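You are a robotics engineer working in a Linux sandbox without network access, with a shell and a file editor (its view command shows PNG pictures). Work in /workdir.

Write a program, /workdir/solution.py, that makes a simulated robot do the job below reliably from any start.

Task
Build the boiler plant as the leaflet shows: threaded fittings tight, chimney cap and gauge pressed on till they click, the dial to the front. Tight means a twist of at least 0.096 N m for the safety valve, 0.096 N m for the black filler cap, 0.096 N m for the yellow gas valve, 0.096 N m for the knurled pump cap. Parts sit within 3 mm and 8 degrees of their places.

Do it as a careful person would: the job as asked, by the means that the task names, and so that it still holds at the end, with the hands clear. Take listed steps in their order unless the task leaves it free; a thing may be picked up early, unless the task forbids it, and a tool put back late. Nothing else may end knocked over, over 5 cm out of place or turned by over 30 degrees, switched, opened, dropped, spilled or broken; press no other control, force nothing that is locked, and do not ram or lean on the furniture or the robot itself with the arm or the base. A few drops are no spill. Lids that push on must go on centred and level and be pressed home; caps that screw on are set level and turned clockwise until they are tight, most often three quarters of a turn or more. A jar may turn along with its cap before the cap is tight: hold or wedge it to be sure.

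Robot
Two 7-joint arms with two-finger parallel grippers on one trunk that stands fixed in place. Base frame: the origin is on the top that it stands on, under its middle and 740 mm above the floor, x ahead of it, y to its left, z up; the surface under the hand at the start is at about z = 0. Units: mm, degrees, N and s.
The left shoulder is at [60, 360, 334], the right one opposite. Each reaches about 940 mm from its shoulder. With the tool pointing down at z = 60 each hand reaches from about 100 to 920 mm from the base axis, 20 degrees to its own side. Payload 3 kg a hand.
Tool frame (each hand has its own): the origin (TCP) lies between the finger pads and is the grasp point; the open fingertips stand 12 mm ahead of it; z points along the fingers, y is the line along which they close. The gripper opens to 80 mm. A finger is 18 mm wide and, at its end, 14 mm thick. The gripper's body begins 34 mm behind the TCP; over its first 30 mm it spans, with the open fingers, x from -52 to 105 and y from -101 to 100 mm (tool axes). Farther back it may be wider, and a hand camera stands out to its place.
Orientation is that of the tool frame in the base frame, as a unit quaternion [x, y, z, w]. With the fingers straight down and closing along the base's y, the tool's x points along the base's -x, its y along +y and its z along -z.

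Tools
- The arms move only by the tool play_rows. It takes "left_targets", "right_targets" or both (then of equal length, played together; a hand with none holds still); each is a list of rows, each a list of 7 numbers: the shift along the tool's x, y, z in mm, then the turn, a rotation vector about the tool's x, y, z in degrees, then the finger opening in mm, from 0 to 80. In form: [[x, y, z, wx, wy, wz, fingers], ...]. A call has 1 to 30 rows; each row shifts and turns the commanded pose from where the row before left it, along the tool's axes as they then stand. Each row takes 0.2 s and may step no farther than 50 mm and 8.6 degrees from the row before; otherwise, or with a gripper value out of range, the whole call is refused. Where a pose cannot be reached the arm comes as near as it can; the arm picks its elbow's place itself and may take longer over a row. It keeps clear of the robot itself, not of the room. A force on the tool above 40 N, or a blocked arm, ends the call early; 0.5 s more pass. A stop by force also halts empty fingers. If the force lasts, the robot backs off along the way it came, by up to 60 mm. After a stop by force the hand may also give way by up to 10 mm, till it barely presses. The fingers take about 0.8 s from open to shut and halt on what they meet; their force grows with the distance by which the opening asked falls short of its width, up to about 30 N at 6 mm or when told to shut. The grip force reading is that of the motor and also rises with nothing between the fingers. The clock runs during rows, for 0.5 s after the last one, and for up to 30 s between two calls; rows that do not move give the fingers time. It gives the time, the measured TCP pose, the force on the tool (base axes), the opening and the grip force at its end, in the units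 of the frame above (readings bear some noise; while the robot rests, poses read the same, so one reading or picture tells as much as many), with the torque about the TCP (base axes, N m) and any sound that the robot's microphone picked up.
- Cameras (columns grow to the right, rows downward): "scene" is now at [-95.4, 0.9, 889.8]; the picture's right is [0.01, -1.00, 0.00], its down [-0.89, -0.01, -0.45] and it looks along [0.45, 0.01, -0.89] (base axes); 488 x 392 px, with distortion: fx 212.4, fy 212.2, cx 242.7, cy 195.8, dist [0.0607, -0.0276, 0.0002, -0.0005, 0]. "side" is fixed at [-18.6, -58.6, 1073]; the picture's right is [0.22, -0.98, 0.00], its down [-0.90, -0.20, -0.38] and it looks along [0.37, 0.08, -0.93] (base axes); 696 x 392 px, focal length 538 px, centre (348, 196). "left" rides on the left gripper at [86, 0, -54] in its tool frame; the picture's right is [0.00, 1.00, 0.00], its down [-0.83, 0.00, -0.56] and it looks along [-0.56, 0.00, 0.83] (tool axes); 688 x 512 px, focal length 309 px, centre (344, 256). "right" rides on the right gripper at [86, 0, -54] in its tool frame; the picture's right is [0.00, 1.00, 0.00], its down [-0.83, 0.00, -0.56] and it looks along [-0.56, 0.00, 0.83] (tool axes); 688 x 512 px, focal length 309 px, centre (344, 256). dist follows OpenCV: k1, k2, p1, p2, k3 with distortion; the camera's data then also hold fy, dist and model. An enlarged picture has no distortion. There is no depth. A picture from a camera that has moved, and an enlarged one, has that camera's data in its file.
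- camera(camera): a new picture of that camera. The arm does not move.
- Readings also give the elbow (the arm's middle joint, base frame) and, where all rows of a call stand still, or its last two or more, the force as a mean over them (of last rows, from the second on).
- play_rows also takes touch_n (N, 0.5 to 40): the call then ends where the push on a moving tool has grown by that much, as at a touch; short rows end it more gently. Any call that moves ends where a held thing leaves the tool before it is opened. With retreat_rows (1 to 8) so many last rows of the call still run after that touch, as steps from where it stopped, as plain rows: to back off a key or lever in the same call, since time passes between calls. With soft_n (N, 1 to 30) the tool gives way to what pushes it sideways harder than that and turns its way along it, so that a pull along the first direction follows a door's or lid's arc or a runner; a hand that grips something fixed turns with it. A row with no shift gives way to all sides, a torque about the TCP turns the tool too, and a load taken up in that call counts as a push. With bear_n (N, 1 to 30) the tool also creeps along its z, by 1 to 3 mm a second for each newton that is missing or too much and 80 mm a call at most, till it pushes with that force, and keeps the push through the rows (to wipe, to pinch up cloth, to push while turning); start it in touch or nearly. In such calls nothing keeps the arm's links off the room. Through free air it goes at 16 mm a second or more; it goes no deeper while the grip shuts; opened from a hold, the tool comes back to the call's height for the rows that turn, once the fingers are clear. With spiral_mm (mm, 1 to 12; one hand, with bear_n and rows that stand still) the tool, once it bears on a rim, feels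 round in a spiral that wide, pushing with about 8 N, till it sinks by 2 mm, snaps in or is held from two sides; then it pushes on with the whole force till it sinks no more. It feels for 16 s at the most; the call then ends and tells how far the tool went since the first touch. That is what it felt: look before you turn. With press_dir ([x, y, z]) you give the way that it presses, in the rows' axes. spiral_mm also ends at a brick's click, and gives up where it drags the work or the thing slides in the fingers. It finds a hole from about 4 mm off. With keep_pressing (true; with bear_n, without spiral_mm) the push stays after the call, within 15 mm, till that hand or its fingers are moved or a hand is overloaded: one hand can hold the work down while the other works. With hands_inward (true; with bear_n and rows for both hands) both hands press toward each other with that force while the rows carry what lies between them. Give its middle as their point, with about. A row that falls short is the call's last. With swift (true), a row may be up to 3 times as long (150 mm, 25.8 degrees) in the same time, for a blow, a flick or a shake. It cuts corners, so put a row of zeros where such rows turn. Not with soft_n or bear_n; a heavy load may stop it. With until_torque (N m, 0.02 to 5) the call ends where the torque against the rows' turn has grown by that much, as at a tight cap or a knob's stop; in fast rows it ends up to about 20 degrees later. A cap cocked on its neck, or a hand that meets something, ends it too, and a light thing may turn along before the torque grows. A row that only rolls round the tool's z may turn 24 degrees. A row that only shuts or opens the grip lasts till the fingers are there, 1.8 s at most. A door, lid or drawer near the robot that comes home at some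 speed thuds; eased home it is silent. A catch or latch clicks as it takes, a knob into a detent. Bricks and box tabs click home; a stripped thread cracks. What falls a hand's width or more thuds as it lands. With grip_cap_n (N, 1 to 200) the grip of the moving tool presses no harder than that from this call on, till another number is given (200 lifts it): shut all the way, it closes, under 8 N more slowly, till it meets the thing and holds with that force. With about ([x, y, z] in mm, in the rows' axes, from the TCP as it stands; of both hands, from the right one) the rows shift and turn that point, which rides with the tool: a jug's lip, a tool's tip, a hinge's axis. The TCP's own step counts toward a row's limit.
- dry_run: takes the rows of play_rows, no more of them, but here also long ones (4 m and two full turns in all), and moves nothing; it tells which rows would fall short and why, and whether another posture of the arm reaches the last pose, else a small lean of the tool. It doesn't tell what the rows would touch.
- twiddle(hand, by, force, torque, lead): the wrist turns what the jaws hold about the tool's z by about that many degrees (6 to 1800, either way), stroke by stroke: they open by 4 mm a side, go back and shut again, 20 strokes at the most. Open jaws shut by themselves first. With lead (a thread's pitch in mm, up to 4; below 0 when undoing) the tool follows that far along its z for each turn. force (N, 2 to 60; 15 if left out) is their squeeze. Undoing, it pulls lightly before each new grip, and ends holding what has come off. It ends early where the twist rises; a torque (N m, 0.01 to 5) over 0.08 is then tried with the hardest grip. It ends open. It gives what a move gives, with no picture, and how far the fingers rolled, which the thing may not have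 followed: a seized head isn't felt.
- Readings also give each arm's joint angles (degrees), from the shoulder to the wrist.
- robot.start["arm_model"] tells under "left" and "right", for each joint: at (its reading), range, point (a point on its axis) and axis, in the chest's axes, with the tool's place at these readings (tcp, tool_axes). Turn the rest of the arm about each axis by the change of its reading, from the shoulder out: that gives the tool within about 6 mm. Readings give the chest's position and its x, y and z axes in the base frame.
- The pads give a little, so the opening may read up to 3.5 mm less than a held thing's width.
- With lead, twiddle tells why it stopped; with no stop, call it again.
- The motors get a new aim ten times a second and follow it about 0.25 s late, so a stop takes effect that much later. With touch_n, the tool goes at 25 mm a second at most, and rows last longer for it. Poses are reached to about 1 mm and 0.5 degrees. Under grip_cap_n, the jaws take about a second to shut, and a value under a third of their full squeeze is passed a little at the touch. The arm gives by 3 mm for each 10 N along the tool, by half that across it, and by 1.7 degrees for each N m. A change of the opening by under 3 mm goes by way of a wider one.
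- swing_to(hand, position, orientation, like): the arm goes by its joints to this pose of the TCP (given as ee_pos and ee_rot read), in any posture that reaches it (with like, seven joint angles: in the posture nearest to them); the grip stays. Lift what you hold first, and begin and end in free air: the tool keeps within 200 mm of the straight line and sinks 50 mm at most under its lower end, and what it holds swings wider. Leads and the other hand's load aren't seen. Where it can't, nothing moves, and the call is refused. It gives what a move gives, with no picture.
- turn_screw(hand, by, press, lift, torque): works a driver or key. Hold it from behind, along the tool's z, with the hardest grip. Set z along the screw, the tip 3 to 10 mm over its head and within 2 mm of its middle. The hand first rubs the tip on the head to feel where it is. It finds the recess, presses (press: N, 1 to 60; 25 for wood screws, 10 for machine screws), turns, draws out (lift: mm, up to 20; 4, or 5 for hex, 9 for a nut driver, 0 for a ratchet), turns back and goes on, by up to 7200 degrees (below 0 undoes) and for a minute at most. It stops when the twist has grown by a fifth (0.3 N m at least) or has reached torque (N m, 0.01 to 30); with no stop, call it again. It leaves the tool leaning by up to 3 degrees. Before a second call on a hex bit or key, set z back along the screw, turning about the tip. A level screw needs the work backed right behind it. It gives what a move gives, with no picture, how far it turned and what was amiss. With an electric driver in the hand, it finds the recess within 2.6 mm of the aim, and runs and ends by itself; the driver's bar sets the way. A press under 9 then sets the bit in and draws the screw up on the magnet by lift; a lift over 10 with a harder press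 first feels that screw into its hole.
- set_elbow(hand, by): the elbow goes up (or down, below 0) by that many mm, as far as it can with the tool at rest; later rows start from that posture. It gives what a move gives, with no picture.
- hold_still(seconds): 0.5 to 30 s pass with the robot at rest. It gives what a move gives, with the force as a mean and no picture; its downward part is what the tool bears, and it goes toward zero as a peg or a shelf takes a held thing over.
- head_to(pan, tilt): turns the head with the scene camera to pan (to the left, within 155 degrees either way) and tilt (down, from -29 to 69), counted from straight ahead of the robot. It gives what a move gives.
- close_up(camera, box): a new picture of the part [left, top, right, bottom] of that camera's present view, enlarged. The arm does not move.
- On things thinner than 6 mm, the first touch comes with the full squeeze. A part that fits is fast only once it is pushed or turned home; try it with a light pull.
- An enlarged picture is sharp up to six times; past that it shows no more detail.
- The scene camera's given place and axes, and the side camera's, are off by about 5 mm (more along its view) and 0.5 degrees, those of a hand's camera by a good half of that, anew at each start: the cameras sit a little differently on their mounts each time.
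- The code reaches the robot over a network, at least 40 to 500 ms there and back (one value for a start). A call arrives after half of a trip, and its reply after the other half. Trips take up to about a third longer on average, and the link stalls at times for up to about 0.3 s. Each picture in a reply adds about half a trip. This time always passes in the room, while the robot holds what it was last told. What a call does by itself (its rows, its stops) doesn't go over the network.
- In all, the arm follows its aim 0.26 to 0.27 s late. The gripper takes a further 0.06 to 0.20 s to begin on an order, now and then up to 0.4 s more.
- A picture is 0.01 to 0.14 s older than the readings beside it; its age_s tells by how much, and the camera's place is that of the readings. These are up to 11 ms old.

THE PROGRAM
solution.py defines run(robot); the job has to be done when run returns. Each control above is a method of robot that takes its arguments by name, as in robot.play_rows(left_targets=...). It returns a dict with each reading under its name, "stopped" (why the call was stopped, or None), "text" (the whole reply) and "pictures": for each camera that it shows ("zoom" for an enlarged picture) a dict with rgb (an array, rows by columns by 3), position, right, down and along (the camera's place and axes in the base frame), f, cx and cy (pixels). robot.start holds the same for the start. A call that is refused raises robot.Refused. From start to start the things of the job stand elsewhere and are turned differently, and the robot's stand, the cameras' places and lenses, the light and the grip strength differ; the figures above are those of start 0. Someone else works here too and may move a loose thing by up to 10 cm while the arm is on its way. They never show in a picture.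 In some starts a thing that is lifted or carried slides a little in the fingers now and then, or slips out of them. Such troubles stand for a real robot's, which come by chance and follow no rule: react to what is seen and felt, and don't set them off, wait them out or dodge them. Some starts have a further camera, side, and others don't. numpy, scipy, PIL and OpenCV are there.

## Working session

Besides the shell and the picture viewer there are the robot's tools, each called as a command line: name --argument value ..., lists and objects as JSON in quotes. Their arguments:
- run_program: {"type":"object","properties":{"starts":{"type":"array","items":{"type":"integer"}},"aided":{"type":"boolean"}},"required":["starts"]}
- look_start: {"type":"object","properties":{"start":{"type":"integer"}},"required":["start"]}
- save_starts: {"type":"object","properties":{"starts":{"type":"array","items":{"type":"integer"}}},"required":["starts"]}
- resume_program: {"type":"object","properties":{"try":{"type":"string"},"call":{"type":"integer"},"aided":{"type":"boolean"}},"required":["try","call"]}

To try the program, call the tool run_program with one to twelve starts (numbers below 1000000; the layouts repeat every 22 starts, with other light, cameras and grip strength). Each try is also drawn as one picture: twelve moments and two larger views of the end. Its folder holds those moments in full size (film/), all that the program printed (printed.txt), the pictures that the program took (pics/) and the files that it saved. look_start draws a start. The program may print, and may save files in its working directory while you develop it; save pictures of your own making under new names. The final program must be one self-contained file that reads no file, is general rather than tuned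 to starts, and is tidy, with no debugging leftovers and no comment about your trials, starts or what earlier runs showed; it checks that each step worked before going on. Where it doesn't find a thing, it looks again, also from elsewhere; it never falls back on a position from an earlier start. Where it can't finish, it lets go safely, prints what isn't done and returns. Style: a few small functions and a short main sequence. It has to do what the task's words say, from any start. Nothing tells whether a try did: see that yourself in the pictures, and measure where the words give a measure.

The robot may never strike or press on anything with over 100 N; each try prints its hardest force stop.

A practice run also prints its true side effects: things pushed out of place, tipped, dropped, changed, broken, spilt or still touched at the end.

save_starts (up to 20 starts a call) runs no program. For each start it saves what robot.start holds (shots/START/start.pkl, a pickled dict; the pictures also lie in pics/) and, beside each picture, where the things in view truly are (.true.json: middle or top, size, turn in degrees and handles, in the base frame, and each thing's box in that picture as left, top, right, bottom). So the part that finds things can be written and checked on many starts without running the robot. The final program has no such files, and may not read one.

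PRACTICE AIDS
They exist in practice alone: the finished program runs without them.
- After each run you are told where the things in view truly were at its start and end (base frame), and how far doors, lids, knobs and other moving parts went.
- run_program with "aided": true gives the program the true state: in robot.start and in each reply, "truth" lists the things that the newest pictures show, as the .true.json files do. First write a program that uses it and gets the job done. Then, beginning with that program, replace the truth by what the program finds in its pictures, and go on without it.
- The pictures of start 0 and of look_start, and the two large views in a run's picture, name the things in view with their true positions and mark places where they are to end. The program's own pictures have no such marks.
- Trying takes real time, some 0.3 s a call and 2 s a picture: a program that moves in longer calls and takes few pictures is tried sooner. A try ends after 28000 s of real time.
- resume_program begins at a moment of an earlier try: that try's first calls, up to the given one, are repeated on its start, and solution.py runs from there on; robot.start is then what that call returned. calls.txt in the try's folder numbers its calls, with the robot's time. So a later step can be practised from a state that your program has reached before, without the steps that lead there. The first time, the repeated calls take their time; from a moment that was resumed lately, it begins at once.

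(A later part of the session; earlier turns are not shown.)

```bash
cd /workdir; ls; wc -l src/*; cat src/00_head* src/10_shapes* src/20_kit*
```

```text
__pycache__
bak
build.sh
data
dev
limits
pics
runs
shots
solution.py
src
start0
tmp
    86 src/00_head.py
   155 src/10_shapes.py
   180 src/20_kit.py
    90 src/25_room.py
   230 src/40_arm.py
   109 src/45_view.py
   114 src/50_edges.py
   296 src/55_colours.py
   282 src/60_grasp.py
   236 src/70_skills.py
   150 src/90_main.py
  1928 total
"""Builds the boiler plant of the leaflet with two arms and their hand cameras."""
import itertools
from collections import Counter, namedtuple
from contextlib import contextmanager, suppress
from functools import cached_property, lru_cache, partial

import cv2
import numpy as np
from scipy.linalg import block_diag
from scipy.spatial.transform import Rotation

cv2.setNumThreads(1)


# ---------------------------------------------------------------- poses (4 x 4 matrices, mm, degrees)

UP = np.array([0.0, 0.0, 1.0])


def unit(v):
    return v / (np.linalg.norm(v, axis=-1, keepdims=True) + 1e-12)


def frame(at=(0, 0, 0), rot=np.eye(3)):
    """The pose, or stack of poses, with this origin and rotation."""
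    at, rot = np.asarray(at, float), np.asarray(rot, float)
    T = np.zeros(np.broadcast_shapes(at.shape[:-1], rot.shape[:-2]) + (4, 4))
    T[..., :3, :3], T[..., :3, 3], T[..., 3, 3] = rot, at, 1
    return T


def shift(x=0.0, y=0.0, z=0.0):
    return frame((x, y, z))


def spin(vector):
    """The pose, or stack of poses, turned by a rotation vector."""
    return frame(rot=Rotation.from_rotvec(np.array(vector, float), degrees=True).as_matrix())


def turn(axis, angle):
    return spin(np.multiply.outer(np.asarray(angle, float), np.eye(3)["xyz".index(axis)]))


def inv(T):
    back = np.swapaxes(T[..., :3, :3], -1, -2)
    return frame(-(back @ T[..., :3, 3:])[..., 0], back)


def carry(T, points):
    """Points given in the frame (or stack of frames) T, in the frame that T is given in."""
    return np.asarray(points) @ np.swapaxes(T[..., :3, :3], -1, -2) + T[..., None, :3, 3]


def rotvec(T):
    return Rotation.from_matrix(T[..., :3, :3]).as_rotvec(degrees=True)


def angle(u, v):
    return np.degrees(np.arccos(np.clip((unit(u) * unit(v)).sum(-1), -1, 1)))


def nudge(T, step, about):
    """T shifted by step[:3] and turned by the rotation vector step[3:] about a point."""
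    step = np.asarray(step, float)
    return frame(about + step[..., :3]) @ spin(step[..., 3:]) @ frame(-np.asarray(about)) @ T


def blend(A, B, share):
    """The poses these shares of the way from A to B."""
    share = np.asarray(share, float)[..., None]
    turned = A[..., :3, :3] @ spin(share * rotvec(inv(A) @ B))[..., :3, :3]
    return frame(A[..., :3, 3] + share * (B - A)[..., :3, 3], turned)


def apart(A, B):
    """The distance and the angle between two poses."""
    return np.linalg.norm((A - B)[..., :3, 3], axis=-1), np.linalg.norm(rotvec(inv(A) @ B), axis=-1)


def repeated(counts):
    """Each index as often as its count says, and the number of each repeat."""
    index = np.repeat(np.arange(len(counts)), counts)
    return index, np.arange(len(index)) - (np.cumsum(counts) - counts)[index]


# ---------------------------------------------------------------- shapes

MATERIALS = "green enamel wood brass copper lagging black steel red blue yellow white paper".split()
GREEN, ENAMEL, WOOD, BRASS, COPPER, LAGGING, BLACK, STEEL, RED, BLUE, YELLOW, WHITE, PAPER = range(len(MATERIALS))
HERE, QUARTER = np.eye(4), turn("z", 90)


def lathe(material, profile, pose=HERE, sides=24):
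    """A turned body; the profile lists radius, height, radius, height ... from the bottom up, outside first."""
    r, z = np.reshape(profile, (-1, 2, 1)).astype(float).transpose(1, 0, 2)
    a = (np.arange(sides) + 0.5) * 2 * np.pi / sides
    r = r * (1 / np.cos(np.pi / sides) if sides <= 6 else 1 + 3.3 / sides ** 2)
    return material, carry(pose, np.stack([r * np.cos(a), r * np.sin(a), z + 0 * a], -1))


def rod(material, radius, low, high, pose=HERE, sides=24, bevel=0.0):
    return lathe(material, [0, low, radius - bevel, low, radius, low + bevel, radius, high - bevel,
                            radius - bevel, high, 0, high] if bevel else
                 [0, low, radius, low, radius, high, 0, high], pose, sides)


def socket(material, radius, low, high, hole, pose=HERE):
    return lathe(material, [0, low, radius, low, radius, high, hole + 1.2, high, hole, high - 1.2,
                            hole, high - 9, 0, high - 9], pose)


def fence(material, half_x, half_y, profile, pose=HERE):
    """A profile of outward offsets and heights, swept round a rectangle."""
    out, z = np.reshape(profile, (-1, 2, 1)).astype(float).transpose(1, 0, 2)
    sx, sy = np.array([[1, -1, -1, 1], [1, 1, -1, -1]])
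    return material, carry(pose, np.stack([sx * (half_x + out), sy * (half_y + out), z + 0 * sx], -1))


def block(material, half_x, half_y, low, high, pose=HERE):
    inward = -min(half_x, half_y)
    return fence(material, half_x, half_y, [inward, low, 0, low, 0, high, inward, high], pose)


def sweep(material, radius, poses):
    """A round tube through poses whose z runs along it."""
    return material, np.concatenate([lathe(material, [radius, 0], T, 12)[1] for T in poses])


def hidden(points, eye, quads):
    """Which points lie behind one of the quads, seen from eye."""
    q, p = (quads - eye).astype("f4"), (points - eye).astype("f4")
    normal = unit(np.cross(q[:, 2] - q[:, 0], q[:, 3] - q[:, 1]))
    level = (normal * q[:, 0]).sum(1)
    q, normal, level = q[level < 0], normal[level < 0], level[level < 0]
    covered = (p - 0.8 * unit(p)) @ normal.T < level - 0.05
    for k in range(4):
        covered &= p @ np.cross(q[:, k], q[:, k - 1] - q[:, k]).T >= 0
    return covered.any(1)


def spread(count):
    """Directions spread evenly over the sphere."""
    z = 1 - (2 * np.arange(count) + 1) / count
    a = np.arange(count) * np.pi * (3 - 5 ** 0.5)
    return np.column_stack([np.sqrt(1 - z * z) * np.cos(a), np.sqrt(1 - z * z) * np.sin(a), z])


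SIGHTS = spread(80)


class Shape:
    """A rigid body made of quad grids: its faces, points along its edges and points on its skin."""

    def __init__(self, *pieces):
        quads, materials, edges = [], [], []
        for material, v in pieces:
            w = np.roll(v, -1, 1)
            q = np.stack([v[:-1], w[:-1], w[1:], v[1:]], 2)
            n = unit(np.cross(q[:, :, 2] - q[:, :, 0], q[:, :, 3] - q[:, :, 1]))
            quads.append(q.reshape(-1, 4, 3))
            materials.append(np.full(len(quads[-1]), material))
            for edge in ([v[1:-1], w[1:-1], n[:-1], n[1:]], [v[:-1], v[1:], np.roll(n, 1, 1), n]):
                edges.append(np.stack(edge, 2).reshape(-1, 4, 3))
        self.quads, self.materials, self.edges = map(np.concatenate, (quads, materials, edges))
        self.corners = np.unique(self.quads.reshape(-1, 3).round(2), axis=0)
        self.middle = (self.corners.min(0) + self.corners.max(0)) / 2
        self.radius = np.linalg.norm(self.corners - self.middle, axis=1).max()

    def on_quads(self, index, u, v):
        a, b, c, d = self.quads[index].transpose(1, 0, 2)
        u, v = u[:, None], v[:, None]
        return (a + (b - a) * u) * (1 - v) + (d + (c - d) * u) * v

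    def skin(self, spacing):
        """Points all over the faces, at most this far apart."""
        sides = np.linalg.norm(self.quads - np.roll(self.quads, -1, 1), axis=2)
        nu, nv = np.ceil(np.maximum(sides[:, :2], sides[:, 2:]).T / spacing + 1e-6).astype(int)
        index, k = repeated((nu + 1) * (nv + 1))
        points = self.on_quads(index, k % (nu + 1)[index] / nu[index], k // (nu + 1)[index] / nv[index])
        cell = np.round(points / (0.6 * spacing)) @ [1e8, 1e4, 1]
        return points[np.unique(cell, return_index=True)[1]].astype("f4")

    def underside(self, spacing):
        """The part of the skin that lies open toward the shape's z, the way that a hand comes down."""
        points = self.skin(spacing)
        eyes = 900 * np.array([(2, 0, 1), (-2, 0, 1), (0, 2, 1), (0, -2, 1)])
        return points[~np.all([hidden(points, eye, self.quads) for eye in eyes], axis=0)]

    @cached_property
    def cloud(self):
        return self.skin(1.0 if self.radius < 100 else 1.9)

    @cached_property
    def dabs(self):
        """Coloured points on the skin, their materials, and the area that each shows toward each of SIGHTS."""
        normal = np.cross(self.quads[:, 2] - self.quads[:, 0], self.quads[:, 3] - self.quads[:, 1]) / 2
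        area = np.cumsum(np.linalg.norm(normal, axis=1) * (self.materials != GREEN))
        k = np.arange(260 if self.radius < 150 else 900) + 0.5
        index = np.searchsorted(area, k / len(k) * area[-1])
        points = self.on_quads(index, k * 0.7549 % 1, k * 0.5698 % 1)
        shown = np.maximum(SIGHTS @ unit(normal[index]).T, 0) * area[-1] / len(k)
        for row, sight in zip(shown, SIGHTS):
            row[row > 0] *= ~hidden(points[row > 0], self.middle + 2000 * sight, self.quads)
        keep = shown.any(0)
        return points[keep].astype("f4"), self.materials[index[keep]], shown[:, keep].astype("f4")

    @cached_property
    def area(self):
        return self.dabs[2].sum(1).mean()

    @cached_property
    def shares(self):
        """How much each material stands out, beside the one that stands out most; rare colours count more."""
        shares = np.bincount(self.dabs[1], self.dabs[2][SIGHTS[:, 2] > 0].sum(0), len(MATERIALS))
        shares[[STEEL, BLUE, YELLOW, WHITE]] *= [0.25, 3, 3, 3]
        return shares / shares.max()

    @cached_property
    def heart(self):
        """The middle of the material that stands out most."""
        return self.dabs[0][self.dabs[1] == self.shares.argmax()].mean(0)

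    @cached_property
    def edge_points(self):
        """Points along the edges, the edges' directions, and the normals of the faces on either side."""
        a, b, n1, n2 = self.edges.transpose(1, 0, 2)
        length = np.linalg.norm(b - a, axis=1)
        count = np.ceil(length / (1 + self.radius / 30)).astype(int) * (length > 0.1) * (angle(n1, n2) > 1)
        index, k = repeated(count)
        return a[index] + (b - a)[index] * ((k + 0.5) / count[index])[:, None], (b - a)[index], n1[index], n2[index]

    def outline(self, eye):
        """Points on the creases and contours that face eye, the directions across them, and which are contours."""
        points, along, n1, n2 = self.edge_points
        ray = unit(points - eye)
        front1, front2 = (n1 * ray).sum(1) < 0, (n2 * ray).sum(1) < 0
        crease, contour = angle(n1, n2) > 33, front1 != front2
        across = unit(np.cross(np.where(crease[:, None], along, np.cross(ray, n1 + n2)), ray))
        keep = contour | crease & front1
        return points[keep], across[keep], contour[keep]


# ---------------------------------------------------------------- the kit

class Thing:
    """Something on the table. Its pose is None until it has been found."""

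    def __init__(self, name, *pieces, turns=1):
        self.name, self.shape, self.pose = name, Shape(*pieces), None
        self.twins = turn("z", np.arange(turns) * 360 / turns)

    @property
    def middle(self):
        return carry(self.pose, [self.shape.middle])[0]


class Part(Thing):
    """A part of the plant.

    grips: the pairs of faces that the pads can hold. holder: where its holder on the board has it.
    seat: the one or two things that it stands on, each with the point there that it comes to.
    depth: how far it goes in or over, and thread: how much of that by turning. finish: "screw" or "click".
    """

    def __init__(self, name, *pieces, grips, seat, depth, thread=0, finish=None, holder=None, turns=24):
        super().__init__(name, *pieces, turns=turns)
        self.grips, self.seat, self.depth, self.thread, self.finish = grips, seat, depth, thread, finish
        self.holder, self.hosts, self.round = holder, [host for host, _ in seat], turns > 2
        self.built = self.fast = False

    @property
    def place(self):
        points = np.array([carry(host.pose, [point])[0] for host, point in self.seat])
        x, y, _ = points[1] - points[0] if len(points) > 1 else PLATE.pose[:3, 0]
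        return frame(points.mean(0)) @ turn("z", np.degrees(np.arctan2(y, x)))


def faces(width, low, high, half_breadth=0, turned=HERE, x=0):
    """Pairs of faces to grip: the frame midway (y runs across them), the width, half the height and breadth."""
    return [(shift(x, 0, (low + high) / 2) @ T, width, (high - low) / 2, half_breadth) for T in turned.reshape(-1, 4, 4)]


def stud(material, radius, high):
    return lathe(material, [0, 0, radius - 1, 0, radius, 1, radius, high, 0, high], sides=16)


def nut(across, low, high, pose=HERE):
    return rod(BRASS, across / 2, low, high, pose, 6, 0.8)


def saddle(name, x):
    return Part(name, block(BLACK, 9.85, 29.75, 0, 34), lathe(STEEL, [3, 34, 3, 44.3, 1.5, 46, 0, 46], sides=16),
                grips=faces(19.7, 1, 33, 16, QUARTER) + faces(59.5, 1, 33, 9), seat=[(PLATE, (x, 45, 8))], depth=6, turns=2)


def pipe(name, colour, half, seat, holder):
    pieces = [rod(colour, 5.95, 9.7 - half, half - 9.7, shift(z=36) @ turn("y", 90))]
    for side in (HERE, turn("z", 180)):
        leg = side @ shift(half)
        bend = [leg @ shift(-8.9, 0, 27.1) @ turn("y", -a) @ shift(8.9) for a in (0, 22.5, 45, 67.5, 90)]
        pieces += [lathe(BRASS, [0, 0, 1.75, 0, 2.85, 1, 2.85, 8], leg, 16), nut(11.4, 7.65, 16, leg),
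                   sweep(COPPER, 2.46, [leg @ shift(z=15)] + bend + [bend[-1] @ shift(z=2)])]
    grips = faces(11.9, 36, 36, half - 10, turn("x", np.add.outer([0, 90], range(-26, 27, 13)).ravel())) + faces(11.4, 8, 15.5, 3, QUARTER, half)
    return Part(name, *pieces, grips=grips + faces(2 * half + 4.9, 17, 28, 0, QUARTER), seat=seat, depth=8,
                holder=holder @ QUARTER, turns=2)


def boiler_pieces():
    along = shift(z=28.4) @ turn("y", 90)
    pieces = [rod(LAGGING, 28.45, -81.7, 81.7, along, 36), socket(COPPER, 6.3, 0.8, 13.6, 3.5, shift(-19, -39.1)),
              rod(COPPER, 3.5, 15, 35, shift(-19, 0, 7.7) @ turn("x", 90), 12)]
    pieces += [lathe(BRASS, [28.4, x - 2.5, 28.75, x - 2.5, 28.75, x + 2.5, 28.4, x + 2.5], along, 36)
               for x in (-79.1, -46, 28, 79.1)]
    for end in (HERE, turn("z", 180)):
        pieces += [lathe(COPPER, [28, 81.7, 28, 88, 26, 90, 0, 90], end @ along, 36),
                   block(BRASS, 8, 19.85, 0, 4, end @ shift(88.2)), block(BRASS, 4.2, 14, 4, 11.4, end @ shift(88.2)),
                   lathe(BRASS, [3.35, 0, 9.5, 0, 9.5, 4.2, 3.35, 4.2, 3.35, 0], end @ shift(102))]
    for x, r in ((-68, 9), (9, 10)):
        pieces += [lathe(BRASS, [14, 52, 14, 58.9, r, 58.9], shift(x)),
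                   lathe(COPPER, [r, 58.9, r, 70.1, r - 2.3, 72.4, 0, 72.4], shift(x))]
    return pieces + [socket(COPPER, 7.8, 55, 65.7, hole, shift(x)) for x, hole in ((-28, 4.3), (45, 4.3), (76, 3.85))]


RIM = [3.67, 8, 3.67, 13.7, 1.4, 13.7, 0, 12.3, 0, 8]
POCKETS = [(-102, 45, 10.45, 30.45), (102, 45, 10.45, 30.45), (0, 45, 66.45, 17.45), (-90, -54.1, 25.45, 25.45),
           (25, -58, 52.45, 12.45)]
RINGS = [(-125, 85, 4.2), (-125, 25, 4.2), (-55, 85, 3.8), (-55, 25, 4.2), (-55, -35, 3.9), (31, -92, 5.2),
         (35, 91.5, 3.2), (35, 38.5, 3.2), (115, 87, 3.2), (115, 23, 3.2), (115, -33, 3.2), (115, -77, 3.2)]
PAGE = shift(0, -75, 5.5) @ turn("x", 60) @ shift(y=150)

PLATE = Thing("bedplate", block(ENAMEL, 139.4, 89.3, 0, 7.6), block(BRASS, 35, 6, 7.9, 8.1, shift(65, -14)),
              *[fence(STEEL, a, b, RIM, shift(x, y)) for x, y, a, b in POCKETS],
              lathe(STEEL, np.add(RIM, [22.4, 0] * 5), shift(113.2, -58), 48))
BOARD = Thing("plain board", block(WOOD, 164.6, 119.55, 0, 10))
RACK = Thing("board with holders", block(WOOD, 164.6, 119.55, 0, 10),
             *[lathe(WOOD, [r + 5.7, 10, r + 5.7, 18.2, r, 18.2, r, 10], shift(x, y), 16) for x, y, r in RINGS])
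LEAFLET = Thing("leaflet", fence(PAPER, 211, 150, [0, -1, 0, 0, -150, 0], PAGE), block(GREEN, 211, 150, -4, -1, PAGE),
                block(GREEN, 211, 78, 0, 4))

LEFT_SADDLE, RIGHT_SADDLE = saddle("left saddle", -102), saddle("right saddle", 102)
BURNER = Part("burner", fence(BRASS, 65.5, 16.8, [-16.8, 0, 0, 0, 0, 19.7, -4, 19.7]),
              block(WHITE, 61.1, 13.2, 19.7, 19.9), socket(BRASS, 6.3, 7, 47.6, 3.5, shift(-56, -46.1)),
              rod(BRASS, 3.9, 16, 41, shift(-56, 0, 11.8) @ turn("x", 90), 12),
              grips=faces(33.6, 1, 19, 25), seat=[(PLATE, (0, 45, 8))], depth=6, turns=1)
BOILER = Part("boiler", *boiler_pieces(), grips=faces(56.9, 28.4, 28.4, 20),
              seat=[(LEFT_SADDLE, (0, 0, 34)), (RIGHT_SADDLE, (0, 0, 34))], depth=12, turns=1)
FILLER = Part("filler cap", stud(STEEL, 3.9, 6.9),
              lathe(BLACK, [0, 6.9, 8.6, 6.9, 9.65, 7.9, 9.65, 18.8, 8.35, 20.2, 0, 20.2]),
              grips=faces(19.3, 8, 18.8), seat=[(BOILER, (45, 0, 58.8))], depth=7, thread=3, finish="screw",
              holder=shift(-125, 25, 11.3))
SAFETY = Part("safety valve", stud(BRASS, 4, 6.7), nut(16, 6.7, 17.2), rod(STEEL, 1.25, 37, 43, sides=12),
              lathe(BRASS, [6, 17.2, 6, 33.2, 6.9, 33.2, 6.9, 37.1, 0, 37.1]),
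              grips=faces(13.8, 27, 37) + faces(15.6, 7.5, 16.5), seat=[(BOILER, (-28, 0, 59))], depth=7, thread=3, finish="screw",
              holder=shift(-125, 85, 11.5))
DIAL = shift(z=41.2) @ turn("x", 90)
GAUGE = Part("gauge", stud(BRASS, 3.5, 8), nut(14.4, 8, 16.3), lathe(BRASS, [4, 16.3, 4, 25.5], sides=16),
             lathe(BRASS, [0, -7, 15, -7, 16.4, -5.6, 16.4, 4, 16.9, 4, 16.9, 6.4, 15, 6.4], DIAL, 32),
             lathe(WHITE, [15, 6.4, 0, 6.4], DIAL, 32),
             grips=faces(13.4, 31, 52, 10) + faces(33.4, 41.2, 41.2, 6, turn("y", range(-50, 51, 25)) @ QUARTER), seat=[(BOILER, (76, 0, 57.3))],
             depth=8, finish="click", holder=shift(-55, 85, 10.2), turns=1)
CHIMNEY = Part("chimney", lathe(BLACK, [9.3, 0, 11.9, 0, 11.9, 52.1, 10.5, 52.1, 10.5, 59, 9.5, 60, 8.5, 60, 9.3, 0]),
               grips=faces(23.8, 26, 52), seat=[(BOILER, (-68, 0, 58.9))], depth=13.5)
DOME = Part("dome", lathe(BRASS, [0, 14, 10.4, 14, 10.4, 0, 15, 0] + [
    v for a in np.radians(range(0, 91, 15)) for v in (15 * np.cos(a), 18.3 + 11.8 * np.sin(a))]),
    grips=faces(30, 1, 19), seat=[(BOILER, (9, 0, 58.9))], depth=13.5)
CHIMNEY_CAP = Part("chimney cap", lathe(COPPER, [11, 0, 13.4, 0, 13.4, 9.25, 15.3, 12.2, 15.3, 13.2, 12, 14.15,
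                                                 11, 14.15, 11, 0]),
                   grips=faces(30.6, 9, 14) + faces(26.8, 0.5, 9), seat=[(CHIMNEY, (0, 0, 52.1))], depth=8, finish="click")
WATER = Part("water tank", lathe(BLUE, [0, 0, 22, 0, 22, 35, 20, 37.6, 6, 40], sides=36),
             socket(BRASS, 6.3, 39, 47.6, 3.5), grips=faces(44, 12, 35), seat=[(PLATE, (113.2, -58, 8))], depth=6)
PUMP = Part("pump", block(COPPER, 51.8, 11.8, 0, 19), socket(COPPER, 7.2, 19, 28.7, 4, shift(-8)),
            socket(COPPER, 8.4, 19, 41.5, 5.35, shift(21)),
            *[socket(COPPER, 6.3, 19, 47.6, 3.45, shift(x)) for x in (-44, 44)],
            grips=faces(23.6, 1, 18.5, 25) + faces(37.7, 25, 41.5, 0, QUARTER, 31.45),
            seat=[(PLATE, (25, -58, 8))], depth=6, turns=1)
GAS = Part("gas tank", block(RED, 24.8, 24.8, 0, 6), lathe(RED, [23, 6, 23, 43.3, 20, 48.5, 7, 53], sides=36),
           socket(BRASS, 7.85, 51, 60.5, 4.3), socket(BRASS, 6.3, 29.7, 47.6, 3.5, shift(34)),
           rod(BRASS, 3.1, 22, 29, shift(z=33.2) @ turn("y", 90), 12),
           grips=faces(46, 8, 43, 0, turn("z", range(-60, 61, 15))), seat=[(PLATE, (-90, -54.1, 8))],
           depth=6, turns=1)
WING = Part("wing valve", stud(STEEL, 3.55, 7.4), rod(STEEL, 6.1, 7.4, 19, bevel=1.05), grips=faces(12.2, 8.5, 18) + faces(7.1, 1, 7),
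            seat=[(PUMP, (-8, 0, 20.7))], depth=8, holder=shift(-55, -35, 10.8))
PUMP_CAP = Part("pump cap", lathe(BRASS, [0, 22, 7.6, 22, 7.6, 0, 11.4, 0, 11.4, 12.3, 11.7, 12.3, 11.7, 23.5,
                                          10.5, 25.2, 0, 25.2]),
                grips=faces(23.4, 8, 23.5), seat=[(PUMP, (-8, 0, 20.5))], depth=20, thread=3, finish="screw")
GAS_VALVE = Part("gas valve", stud(BRASS, 4, 6.6), nut(13, 6.6, 14.1), lathe(STEEL, [3.4, 14.1, 3.4, 21.1], sides=16),
                 lathe(YELLOW, [0, 21.1, 10.6, 21.1, 11.7, 22.1, 11.7, 29.4, 10.35, 30.7, 0, 30.7]),
                 grips=faces(23.4, 22, 29.4), seat=[(GAS, (0, 0, 53.9))], depth=7, thread=3, finish="screw",
                 holder=shift(-55, 25, 11.6))
RAM = Part("pump ram", stud(STEEL, 5, 30.2), lathe(BLACK, [5, 30.2, 8, 33.2, 8, 43.3, 6.5, 46.3, 0, 46.3]),
           grips=faces(16, 33.2, 43.3), seat=[(PUMP, (21, 0, 19))], depth=22.5, holder=shift(31, -92, 10))
GAS_PIPE = pipe("yellow pipe", YELLOW, 26.5, [(GAS, (34, 0, 40)), (BURNER, (-56, -46.1, 40))], shift(35, 65, 10.6))
FEED_PIPE = pipe("white pipe", WHITE, 32, [(PUMP, (-44, 0, 40)), (BOILER, (-19, -39.1, 6))], shift(115, 55, 10.6))
WATER_PIPE = pipe("blue pipe", BLUE, 22, [(PUMP, (44, 0, 40)), (WATER, (0, 0, 40))], shift(115, -55, 10.6))

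FURNITURE = [BOARD, RACK, LEAFLET, PLATE]
PARTS = [LEFT_SADDLE, RIGHT_SADDLE, BURNER, BOILER, FILLER, SAFETY, CHIMNEY, DOME, GAUGE, CHIMNEY_CAP, PUMP, WATER,
         GAS, WING, PUMP_CAP, GAS_VALVE, RAM, GAS_PIPE, FEED_PIPE, WATER_PIPE]


def standing():
    """The things whose places on the table are known."""
    return [thing for thing in FURNITURE + PARTS if thing.pose is not None]


def loose():
    return [part for part in PARTS if part.pose is not None and not part.built]


@contextmanager
def posed(poses):
    """For a thought's length, parts have these poses; afterwards all are as they were."""
    before = [part.pose for part in PARTS]
    for part, pose in poses.items():
        part.pose = pose
    try:
        yield
    finally:
        for part, pose in zip(PARTS, before):
            part.pose = pose
```

```bash
cd /workdir; cat src/70_skills*
```

```text
# ---------------------------------------------------------------- taking, setting and fastening parts

SEATED = play(1.5, 0.5, 0.4, 1)
STILL, TIGHT, MOST_TURNING = [[0.0] * 7], 0.12, 2000


def sits(part, views):
    """Whether the pictures show a part at its place, or on its thread above it. If so, it is given that pose."""
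    believed, fits = part.pose, []
    if not all(host is PLATE or host.built for host in part.hosts) or apart(believed, part.place)[0] > 10:
        return False
    for part.pose in (believed, nearest_twin(part, shift(z=part.thread * (not part.fast)) @ part.place, believed)):
        support = fit_outlines({part: play(2, 2, 2, 3), **dict.fromkeys(part.hosts, SEATED)}, views, (3, 2, 1))
        fits.append((support[part][0], part.pose))
    support, pose = max(fits, key=lambda fit: fit[0])
    error = inv(nearest_twin(part, part.place, pose)) @ pose
    (x, y, z), turned = error[:3, 3], rotvec(error) * [1, 1, not part.round]
    good = support > 0.25 and np.hypot(x, y) < 2.2 and -2.5 < z < (1.6 if part.fast else 2.2 + part.thread) and np.linalg.norm(turned) < 5
    note("sits" if good else "SITS NOT", part.name, support, error[:3, 3], turned)  # dev
    part.pose = pose if good else believed
    return good


def nearest_twin(part, pose, to):
    twins = pose @ part.twins
    return twins[apart(twins, to)[1].argmin()]


def settle(part, views):
    """Settles the pose of a loose part from close pictures of it."""
    expected, part.pose = part.pose, None
    for view in views:
        read_colours(view, standing())
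    if not views or not settle_on(part, expected, views):
        part.pose = expected
        raise Lost(part)
    if angle(part.pose[:3, 2], UP) < 4:
        part.pose = frame(part.middle) @ turn("z", rotvec(part.pose)[2]) @ frame(-part.shape.middle)
        fit_outlines({part: play(3, 3, 0.3, 10)}, views, (2, 1))
    note("inspect", part.name, "%.2f %.2f" % part.trust, part.middle.round(), "tilt %.0f" % angle(part.pose[:3, 2], UP), off(part, expected))  # dev


def clear_of(part, hold):
    """The step back along the tool that frees the open fingers of a part."""
    inside = carry(hold, part.shape.cloud)
    return shift(z=inside[abs(inside[:, 0]) < 15, 2].min() - 22)


def way_over(arm, goal, relief, before=()):
    """A way to bring the held part over a goal, if there is one, and the tool's pose for each height over it."""
    for _ in range(3 if len(arm.load.twins) > 1 else 1):
        twist, cost = stance(arm, arm.load, arm.hold, arm.width, goal, relief)

        def above(height):
            return shift(z=height) @ goal.pose() @ twist @ inv(arm.hold)

        path = arm.way_to(above(goal.depth + 22), relief, [above(0)], before) if cost < BARRED + 60 else None
        if path is not None:
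            break
    return path, above


def can_carry(part, grasp):
    """Whether the hand that is over a part could take it on to the grasp's goal."""
    arm, tool = grasp.arm, part.pose @ grasp.pose
    arm.load, arm.hold, arm.width = part, inv(grasp.pose), grasp.width
    path, _ = way_over(arm, grasp.goal, Relief([part]), [tool, shift(z=25) @ tool])
    arm.load = None
    if path is None:
        arm.refused.append(tool)
    return path is not None


def come_over(part, choose_grasp, whim):
    """Brings a hand over a part, set for the first chosen grasp that its arm can see through; none if there is none."""
    for more in range(8):
        grasp = choose_grasp(part, whim + more // 3)
        if not grasp:
            break
        note("PLAN", part.name, grasp.cost, grasp.arm.side, grasp.width, grasp.opening, grasp.pose[:3, 3], "lean %.0f" % angle((part.pose @ grasp.pose)[:3, 2], -UP), [h.name for h in grasp.goal.hosts] if grasp.goal else grasp.stroke)  # dev
        arm, tool, relief = grasp.arm, part.pose @ grasp.pose, Relief()
        arm.other.park(relief)
        arm.opening = grasp.opening
        if arm.drive(arm.way_to(tool @ clear_of(part, inv(grasp.pose)), relief, [tool])):
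            if not grasp.goal or can_carry(part, grasp):
                return grasp
    note("NOGRASP", part.name, part.middle.round())  # dev
    return None


def take_hold(part, grasp, views):
    """Makes sure that the part is still under the hand, and closes the fingers on it."""
    arm, back, expected = grasp.arm, clear_of(part, inv(grasp.pose)), part.pose
    view, near = View(arm, part.middle, part.shape.radius + 12), play(3, 1, 1, 0.1 if part.round else 3)
    support, length = fit_outlines({part: near}, [view], (3, 1.5))[part]
    note("hover", part.name, support, length, off(part, expected))  # dev
    if support < 0.17 and length > 20:
        part.pose = expected
        raise Lost(part)
    fit_outlines({part: near}, views + [view], (2, 1))
    goal = part.pose @ grasp.pose
    arm.go(goal @ back @ shift(z=6), 5)
    if arm.go(goal, 5, touch_n=5) and apart(arm.pose, goal)[0] > 3:
        arm.go(arm.pose @ back)
        raise Trouble(f"the hand met something on its way to the {part.name}")
    x, y, z = (inv(arm.pose) @ goal)[:3, 3]
    arm.width, arm.hold = arm.grip(0), shift(x, 0, z) @ inv(grasp.pose)
    note("gripped", part.name, arm.width, grasp.width, x, y, z, arm.reads("grip_force"))  # dev
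    if not -4.5 < arm.width - grasp.width < 2.5:
        let_go(arm, part, max(grasp.opening, min(arm.width + 6, 80)))
        raise Trouble(f"the fingers did not close on the {part.name} as they should")


def let_go(arm, part, opening=None):
    arm.load = None
    arm.grip(opening or arm.reads("opening") + RELEASE[1] + 1)
    arm.go(arm.pose @ clear_of(part, arm.hold), 10)


def lift(arm, part):
    """Lifts the held part, unless it turns out to be fast to something."""
    on_its_place = part.finish and all(host.built for host in part.hosts) and apart(part.pose, part.place)[0] < 6
    start, arm.origin, arm.load, part.pose = arm.pose, part.pose, part, None
    if arm.go(shift(z=25) @ start, 5, touch_n=3 if on_its_place else 12):
        arm.go(start, 5)
        part.pose, part.fast = arm.origin, on_its_place and part.finish == "click"
        let_go(arm, part)
        raise Trouble(f"the {part.name} does not come away")
    part.fast = False


def sight_load(arm, goal, helped, reaches):
    """Finds how the held part lies in the hand, where it may have slid, and where its hosts are."""
    part, expected = arm.load, arm.pose @ arm.hold
    centre = (goal.pose()[:3, 3] + UP * goal.depth + carry(expected, [part.shape.middle])[0]) / 2
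    views = [View(each, centre, part.shape.radius + 25) for each in ([arm, arm.other] if helped else [arm])]
    before = {host: host.pose for host in goal.hosts}  # dev
    in_hand, fits = play((3, 0.4), 3, (1.5, 6), 2, arm.pose), []
    for down, swing in itertools.product((0, 7, 14), (0, -14, 14)):
        part.pose = shift(z=-down) @ arm.pose @ turn("y", swing) @ arm.hold
        fits.append((fit_outlines({part: in_hand}, views, reaches, most=200)[part][0] - 0.004 * (down + abs(swing)), part.pose))
        if fits[0][0] > 0.42 or len(reaches) < 3:
            break
    part.pose = max(fits, key=lambda fit: fit[0])[1]
    support = fit_outlines({part: in_hand, **dict.fromkeys(goal.hosts, SEATED)}, views, reaches)
    note("sight", part.name, "%.2f %d" % support[part], len(views), len(fits), (inv(arm.pose) @ part.pose @ inv(expected) @ arm.pose)[:3, 3], rotvec(inv(arm.pose) @ part.pose @ inv(expected) @ arm.pose), *["| %.2f %s" % (support[h][0], off(h, before[h])) for h in goal.hosts])  # dev
    arm.hold, part.pose = inv(arm.pose) @ part.pose if support[part][0] > 0.17 else arm.hold, None
    for host in goal.hosts:
        if support[host][0] < 0.17 and support[host][1] > 40:
            raise Lost(host)


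def line_up(arm, goal, above):
    """Brings the held part right over its goal, as both hands' cameras see it."""
    arm.go(above(goal.depth + 12), 4, touch_n=4)
    mouth = goal.pose()[:3, 3] + UP * (goal.depth + 3)
    helped = close_look(mouth, arm.load.shape.radius + 25, [(arm.pose @ LENS)[:3, 3]], arms=[arm.other],
                        targets=mouth + np.outer([0, 15], UP))
    try:
        sight_load(arm, goal, helped, (6, 3, 1.5, 1))
        arm.go(above(goal.depth + 5), 4)
        sight_load(arm, goal, helped, (2, 1))
    finally:
        if helped:
            arm.other.withdraw()
    arm.go(above(goal.depth + 1.5), 3)


def insert(arm, goal, above):
    """Lowers the held part into or onto its goal, feeling for it if need be; tells whether it went home."""
    part = arm.load
    arm.go(above(-2), 2, touch_n=5)
    down = (-arm.pose[2, :3]).tolist()
    note("lowered", part.name, (arm.pose - above(0))[:3, 3])  # dev
    if (arm.pose - above(0))[2, 3] > 2:
        arm.play(STILL * 10, bear_n=8, spiral_mm=3, press_dir=down)
        note("spiral", part.name, (arm.pose - above(0))[:3, 3])  # dev
    home = (arm.pose - above(0))[2, 3] < 2.2
    if home and goal.finish == "click":
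        for force in (10, 16, 24):
            if force == 10 or not part.fast:
                arm.play(STILL * 6, bear_n=force, press_dir=down)
        return part.fast
    if home and goal.finish == "screw":
        arm.follow(arc(arm.pose, goal.pose()[:3, 3], 15), until_torque=0.1)
    return home or part.fast


def put(arm, goal):
    """Brings the held part to its goal, sets it there and lets go."""
    part, (path, above) = arm.load, way_over(arm, goal, Relief())
    if not arm.drive(path):
        raise OutOfReach(f"the {arm.side} arm cannot bring the {part.name} where it should")
    if goal.hosts:
        for _ in range(3):
            line_up(arm, goal, above)
            if insert(arm, goal, above):
                break
            arm.go(shift(z=goal.depth + 16) @ arm.pose, 5)
        else:
            raise Trouble(f"the {part.name} does not go home")
    else:
        arm.go(above(-5), 3, touch_n=3)
    part.pose = arm.pose @ arm.hold
    let_go(arm, part)


def arc(pose, centre, degrees):
    """Poses, a row apart, that turn a pose clockwise about the upright through a point."""
    angles = np.linspace(0, -degrees, max(int(abs(degrees) / 7.5) + 2, 5 * (degrees > 0)))[1:]
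    return nudge(pose, np.outer(angles, [0, 0, 0, 0, 0, 1]), centre)


def tighten(part, views, whim):
    """Turns a part on its thread, stroke by stroke, till three of the last five meet more than the twist asked for early on."""
    grasp = come_over(part, turning_grasp, whim)
    if not grasp:
        raise Trouble(f"there is no room to turn the {part.name}")
    take_hold(part, grasp, views)
    arm, centre, start, resisted = grasp.arm, part.pose[:3, 3], part.pose @ grasp.pose, []
    for number in range(MOST_TURNING // grasp.stroke):
        stopped = arm.follow(arc(arm.pose, centre, grasp.stroke), until_torque=TIGHT)
        turned = rotvec(start @ inv(arm.pose))[2]
        resisted.append("torque" in (stopped or "") and turned < max(0.6 * grasp.stroke, 25))
        note("stroke", number, turned, "T", arm.reads("torque")[2], "F", arm.reads("wrist_force"), sum(resisted[-5:]))  # dev
        if sum(resisted[-5:]) == 3:
            part.fast = True
            break
        back = arm.rows(arc(nudge(start, [0, 0, 0, 0, 0, -turned], centre), centre, -turned))
        arm.play([[*row[:6], grasp.opening] for row in STILL + back] + STILL)
    MARGIN_TEST(arm, grasp, start, centre, turned)  # dev
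    let_go(arm, part, grasp.opening)
    if not part.fast:
        raise Trouble(f"the {part.name} does not come tight")
```

```bash
cd /workdir; cat src/90_main*
```

```text
# ---------------------------------------------------------------- the job

SURVEY_POINTS = np.array([(230, -430, 0), (490, -400, 0), (440, -130, 0), (220, -150, 0),
                          (220, 150, 0), (440, 130, 0), (490, 430, 0), (230, 470, 0)])


def survey_table():
    return survey(SURVEY_POINTS, 100, [290, 340], [52, 62], 2)


def find_everything():
    """Finds the boards, the leaflet and the bedplate from high up, then the parts from nearer."""
    views = survey(np.array([(360, 270, 0), (360, -270, 0)]), 280, [420, 480], [55, 65, 75], 3)
    find_furniture(views)
    views += survey_table()
    for view in views:
        read_colours(view, [])
    LEAFLET.pose = improve(LEAFLET, LEAFLET.pose[None], views, [8, 15, 0, 0, 0, 2])[0][0]
    fit_outlines(dict.fromkeys(FURNITURE, FLAT), views, [8, 4, 2], play(3, 3, 0.3, 0.3), 200)
    find_parts(PARTS, views)


def search(part):
    """Looks for a part round where it last was, then for all loose parts on the whole table."""
    spot, part.pose, part.built = part.middle * [1, 1, 0], None, False
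    views = survey([spot], 85, [250, 300], [50, 62, 74], 5)
    if not views or not find_parts([part], views, spot[:2] - 150, spot[:2] + 150):
        find_parts([each for each in PARTS if not each.built], views + survey_table())
    note("SEARCHED", part.name, spot.round(), part.middle.round(), "%.2f %.2f" % part.trust)  # dev


def check_plant():
    """Finds the bedplate anew, with what is built on it, and unticks the parts that no longer sit right."""
    built, before = [part for part in PARTS if part.built], PLATE.pose
    views = survey([PLATE.middle + 30 * UP], 85, [290, 340], [45, 60], 4)
    if fit_outlines({PLATE: FLAT}, views, (6, 3, 1.5))[PLATE][0] < 0.27:
        find_plate(views)
    for part in built:
        part.pose = PLATE.pose @ inv(before) @ part.pose
    note("CHECK plate", off(PLATE, before))  # dev
    for part in built:
        if not (part is WING and PUMP_CAP.built or sits(part, views)):
            part.built = sits(part, look_at(part.middle, part.shape.radius + 18, [part]))


def move(part, views, choose_grasp, whim):
    """Takes a loose part where the chosen grasp leads; tells whether there was one."""
    settle(part, views)
    grasp = come_over(part, choose_grasp, whim)
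    if grasp:
        take_hold(part, grasp, views)
        lift(grasp.arm, part)
        put(grasp.arm, grasp.goal)
    return grasp


def advance(part, setbacks):
    """Looks at a part and does what is due: ticks it off, tightens it or moves it. Returns what is in its way."""
    views = look_at(part.middle, part.shape.radius + 18, [part])
    if not sits(part, views) or part.finish == "click" and not part.fast:
        if not move(part, views, grasp_aside if setbacks % 4 == 3 else next_grasp, setbacks):
            return blockers(part, setbacks)
    elif part.finish == "screw" and not part.fast:
        tighten(part, views, setbacks)
    else:
        part.built = True
        for arm in ARMS:
            arm.refused.clear()
    return []


def set_back():
    """Sets a part that is still held down again as it lay: where it was taken from, else at a free spot."""
    for arm in [arm for arm in ARMS if arm.load]:
        for pose in [arm.origin, *laid_down(arm.load, [frame(rot=arm.origin[:3, :3])])]:
            with suppress(OutOfReach):
                return put(arm, Goal(lambda: pose, [], 8, None))
        raise Trouble(f"the {arm.load.name} cannot be set down")


def attempt(step, *arguments):
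    """Runs a step; after trouble, frees the hands and finds what has gone astray. Tells whether all went well."""
    try:
        step(*arguments)
        return True
    except Trouble as trouble:
        note("TROUBLE", trouble)  # dev
        lost = [trouble.thing] if isinstance(trouble, Lost) else []
    try:
        set_back()
    except Lost as trouble:
        lost.append(trouble.thing)
    if lost:
        check_plant()
    for thing in lost:
        if thing in PARTS and not thing.built:
            search(thing)
    return False


def set_aside(part, whim):
    if not move(part, look_at(part.middle, part.shape.radius + 18, [part]), partial(grasp_aside, anyhow=True), whim):
        raise Trouble(f"the {part.name} cannot be moved aside")


def clear_away(parts):
    """Moves these parts out of the way; one that resists is tried again after the others."""
    for whim in range(3):
        parts = [part for part in parts if not attempt(set_aside, part, whim)]


def build_step(part, tries):
    clear_away(advance(part, max(tries - 2, 0)))


def build():
    """Fits the parts in the leaflet's order, till a last look at the whole finds each in its place."""
    tries = Counter()
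    clear_away([part for part in PARTS if in_the_way(part)])
    while not all(part.built for part in PARTS):
        part = next(part for part in PARTS if not part.built)
        if tries[part] > 14:
            raise Trouble(f"the {part.name} could not be fitted")
        attempt(build_step, part, tries[part])
        tries[part] += 1
        checkpoint(part)  # dev
        if all(part.built for part in PARTS):
            check_plant()


def run(robot):
    robot = Counted(robot)  # dev
    READINGS.update(robot.start)
    ARMS[:] = [Arm(robot, "left"), Arm(robot, "right")]
    try:
        if not resume(robot):  # dev
            find_everything()
            checkpoint(None)  # dev
        build()
    except (Trouble, robot.Refused) as trouble:
        print("Stopped:", trouble)
        with suppress(Trouble, robot.Refused):
            set_back()
    for arm in ARMS:
        with suppress(Trouble, robot.Refused):
            arm.park(Relief(floor=85))
    undone = [part.name for part in PARTS if not part.built]
    print("Not done: " + ", ".join(undone) if undone else "The boiler plant is built.")
```

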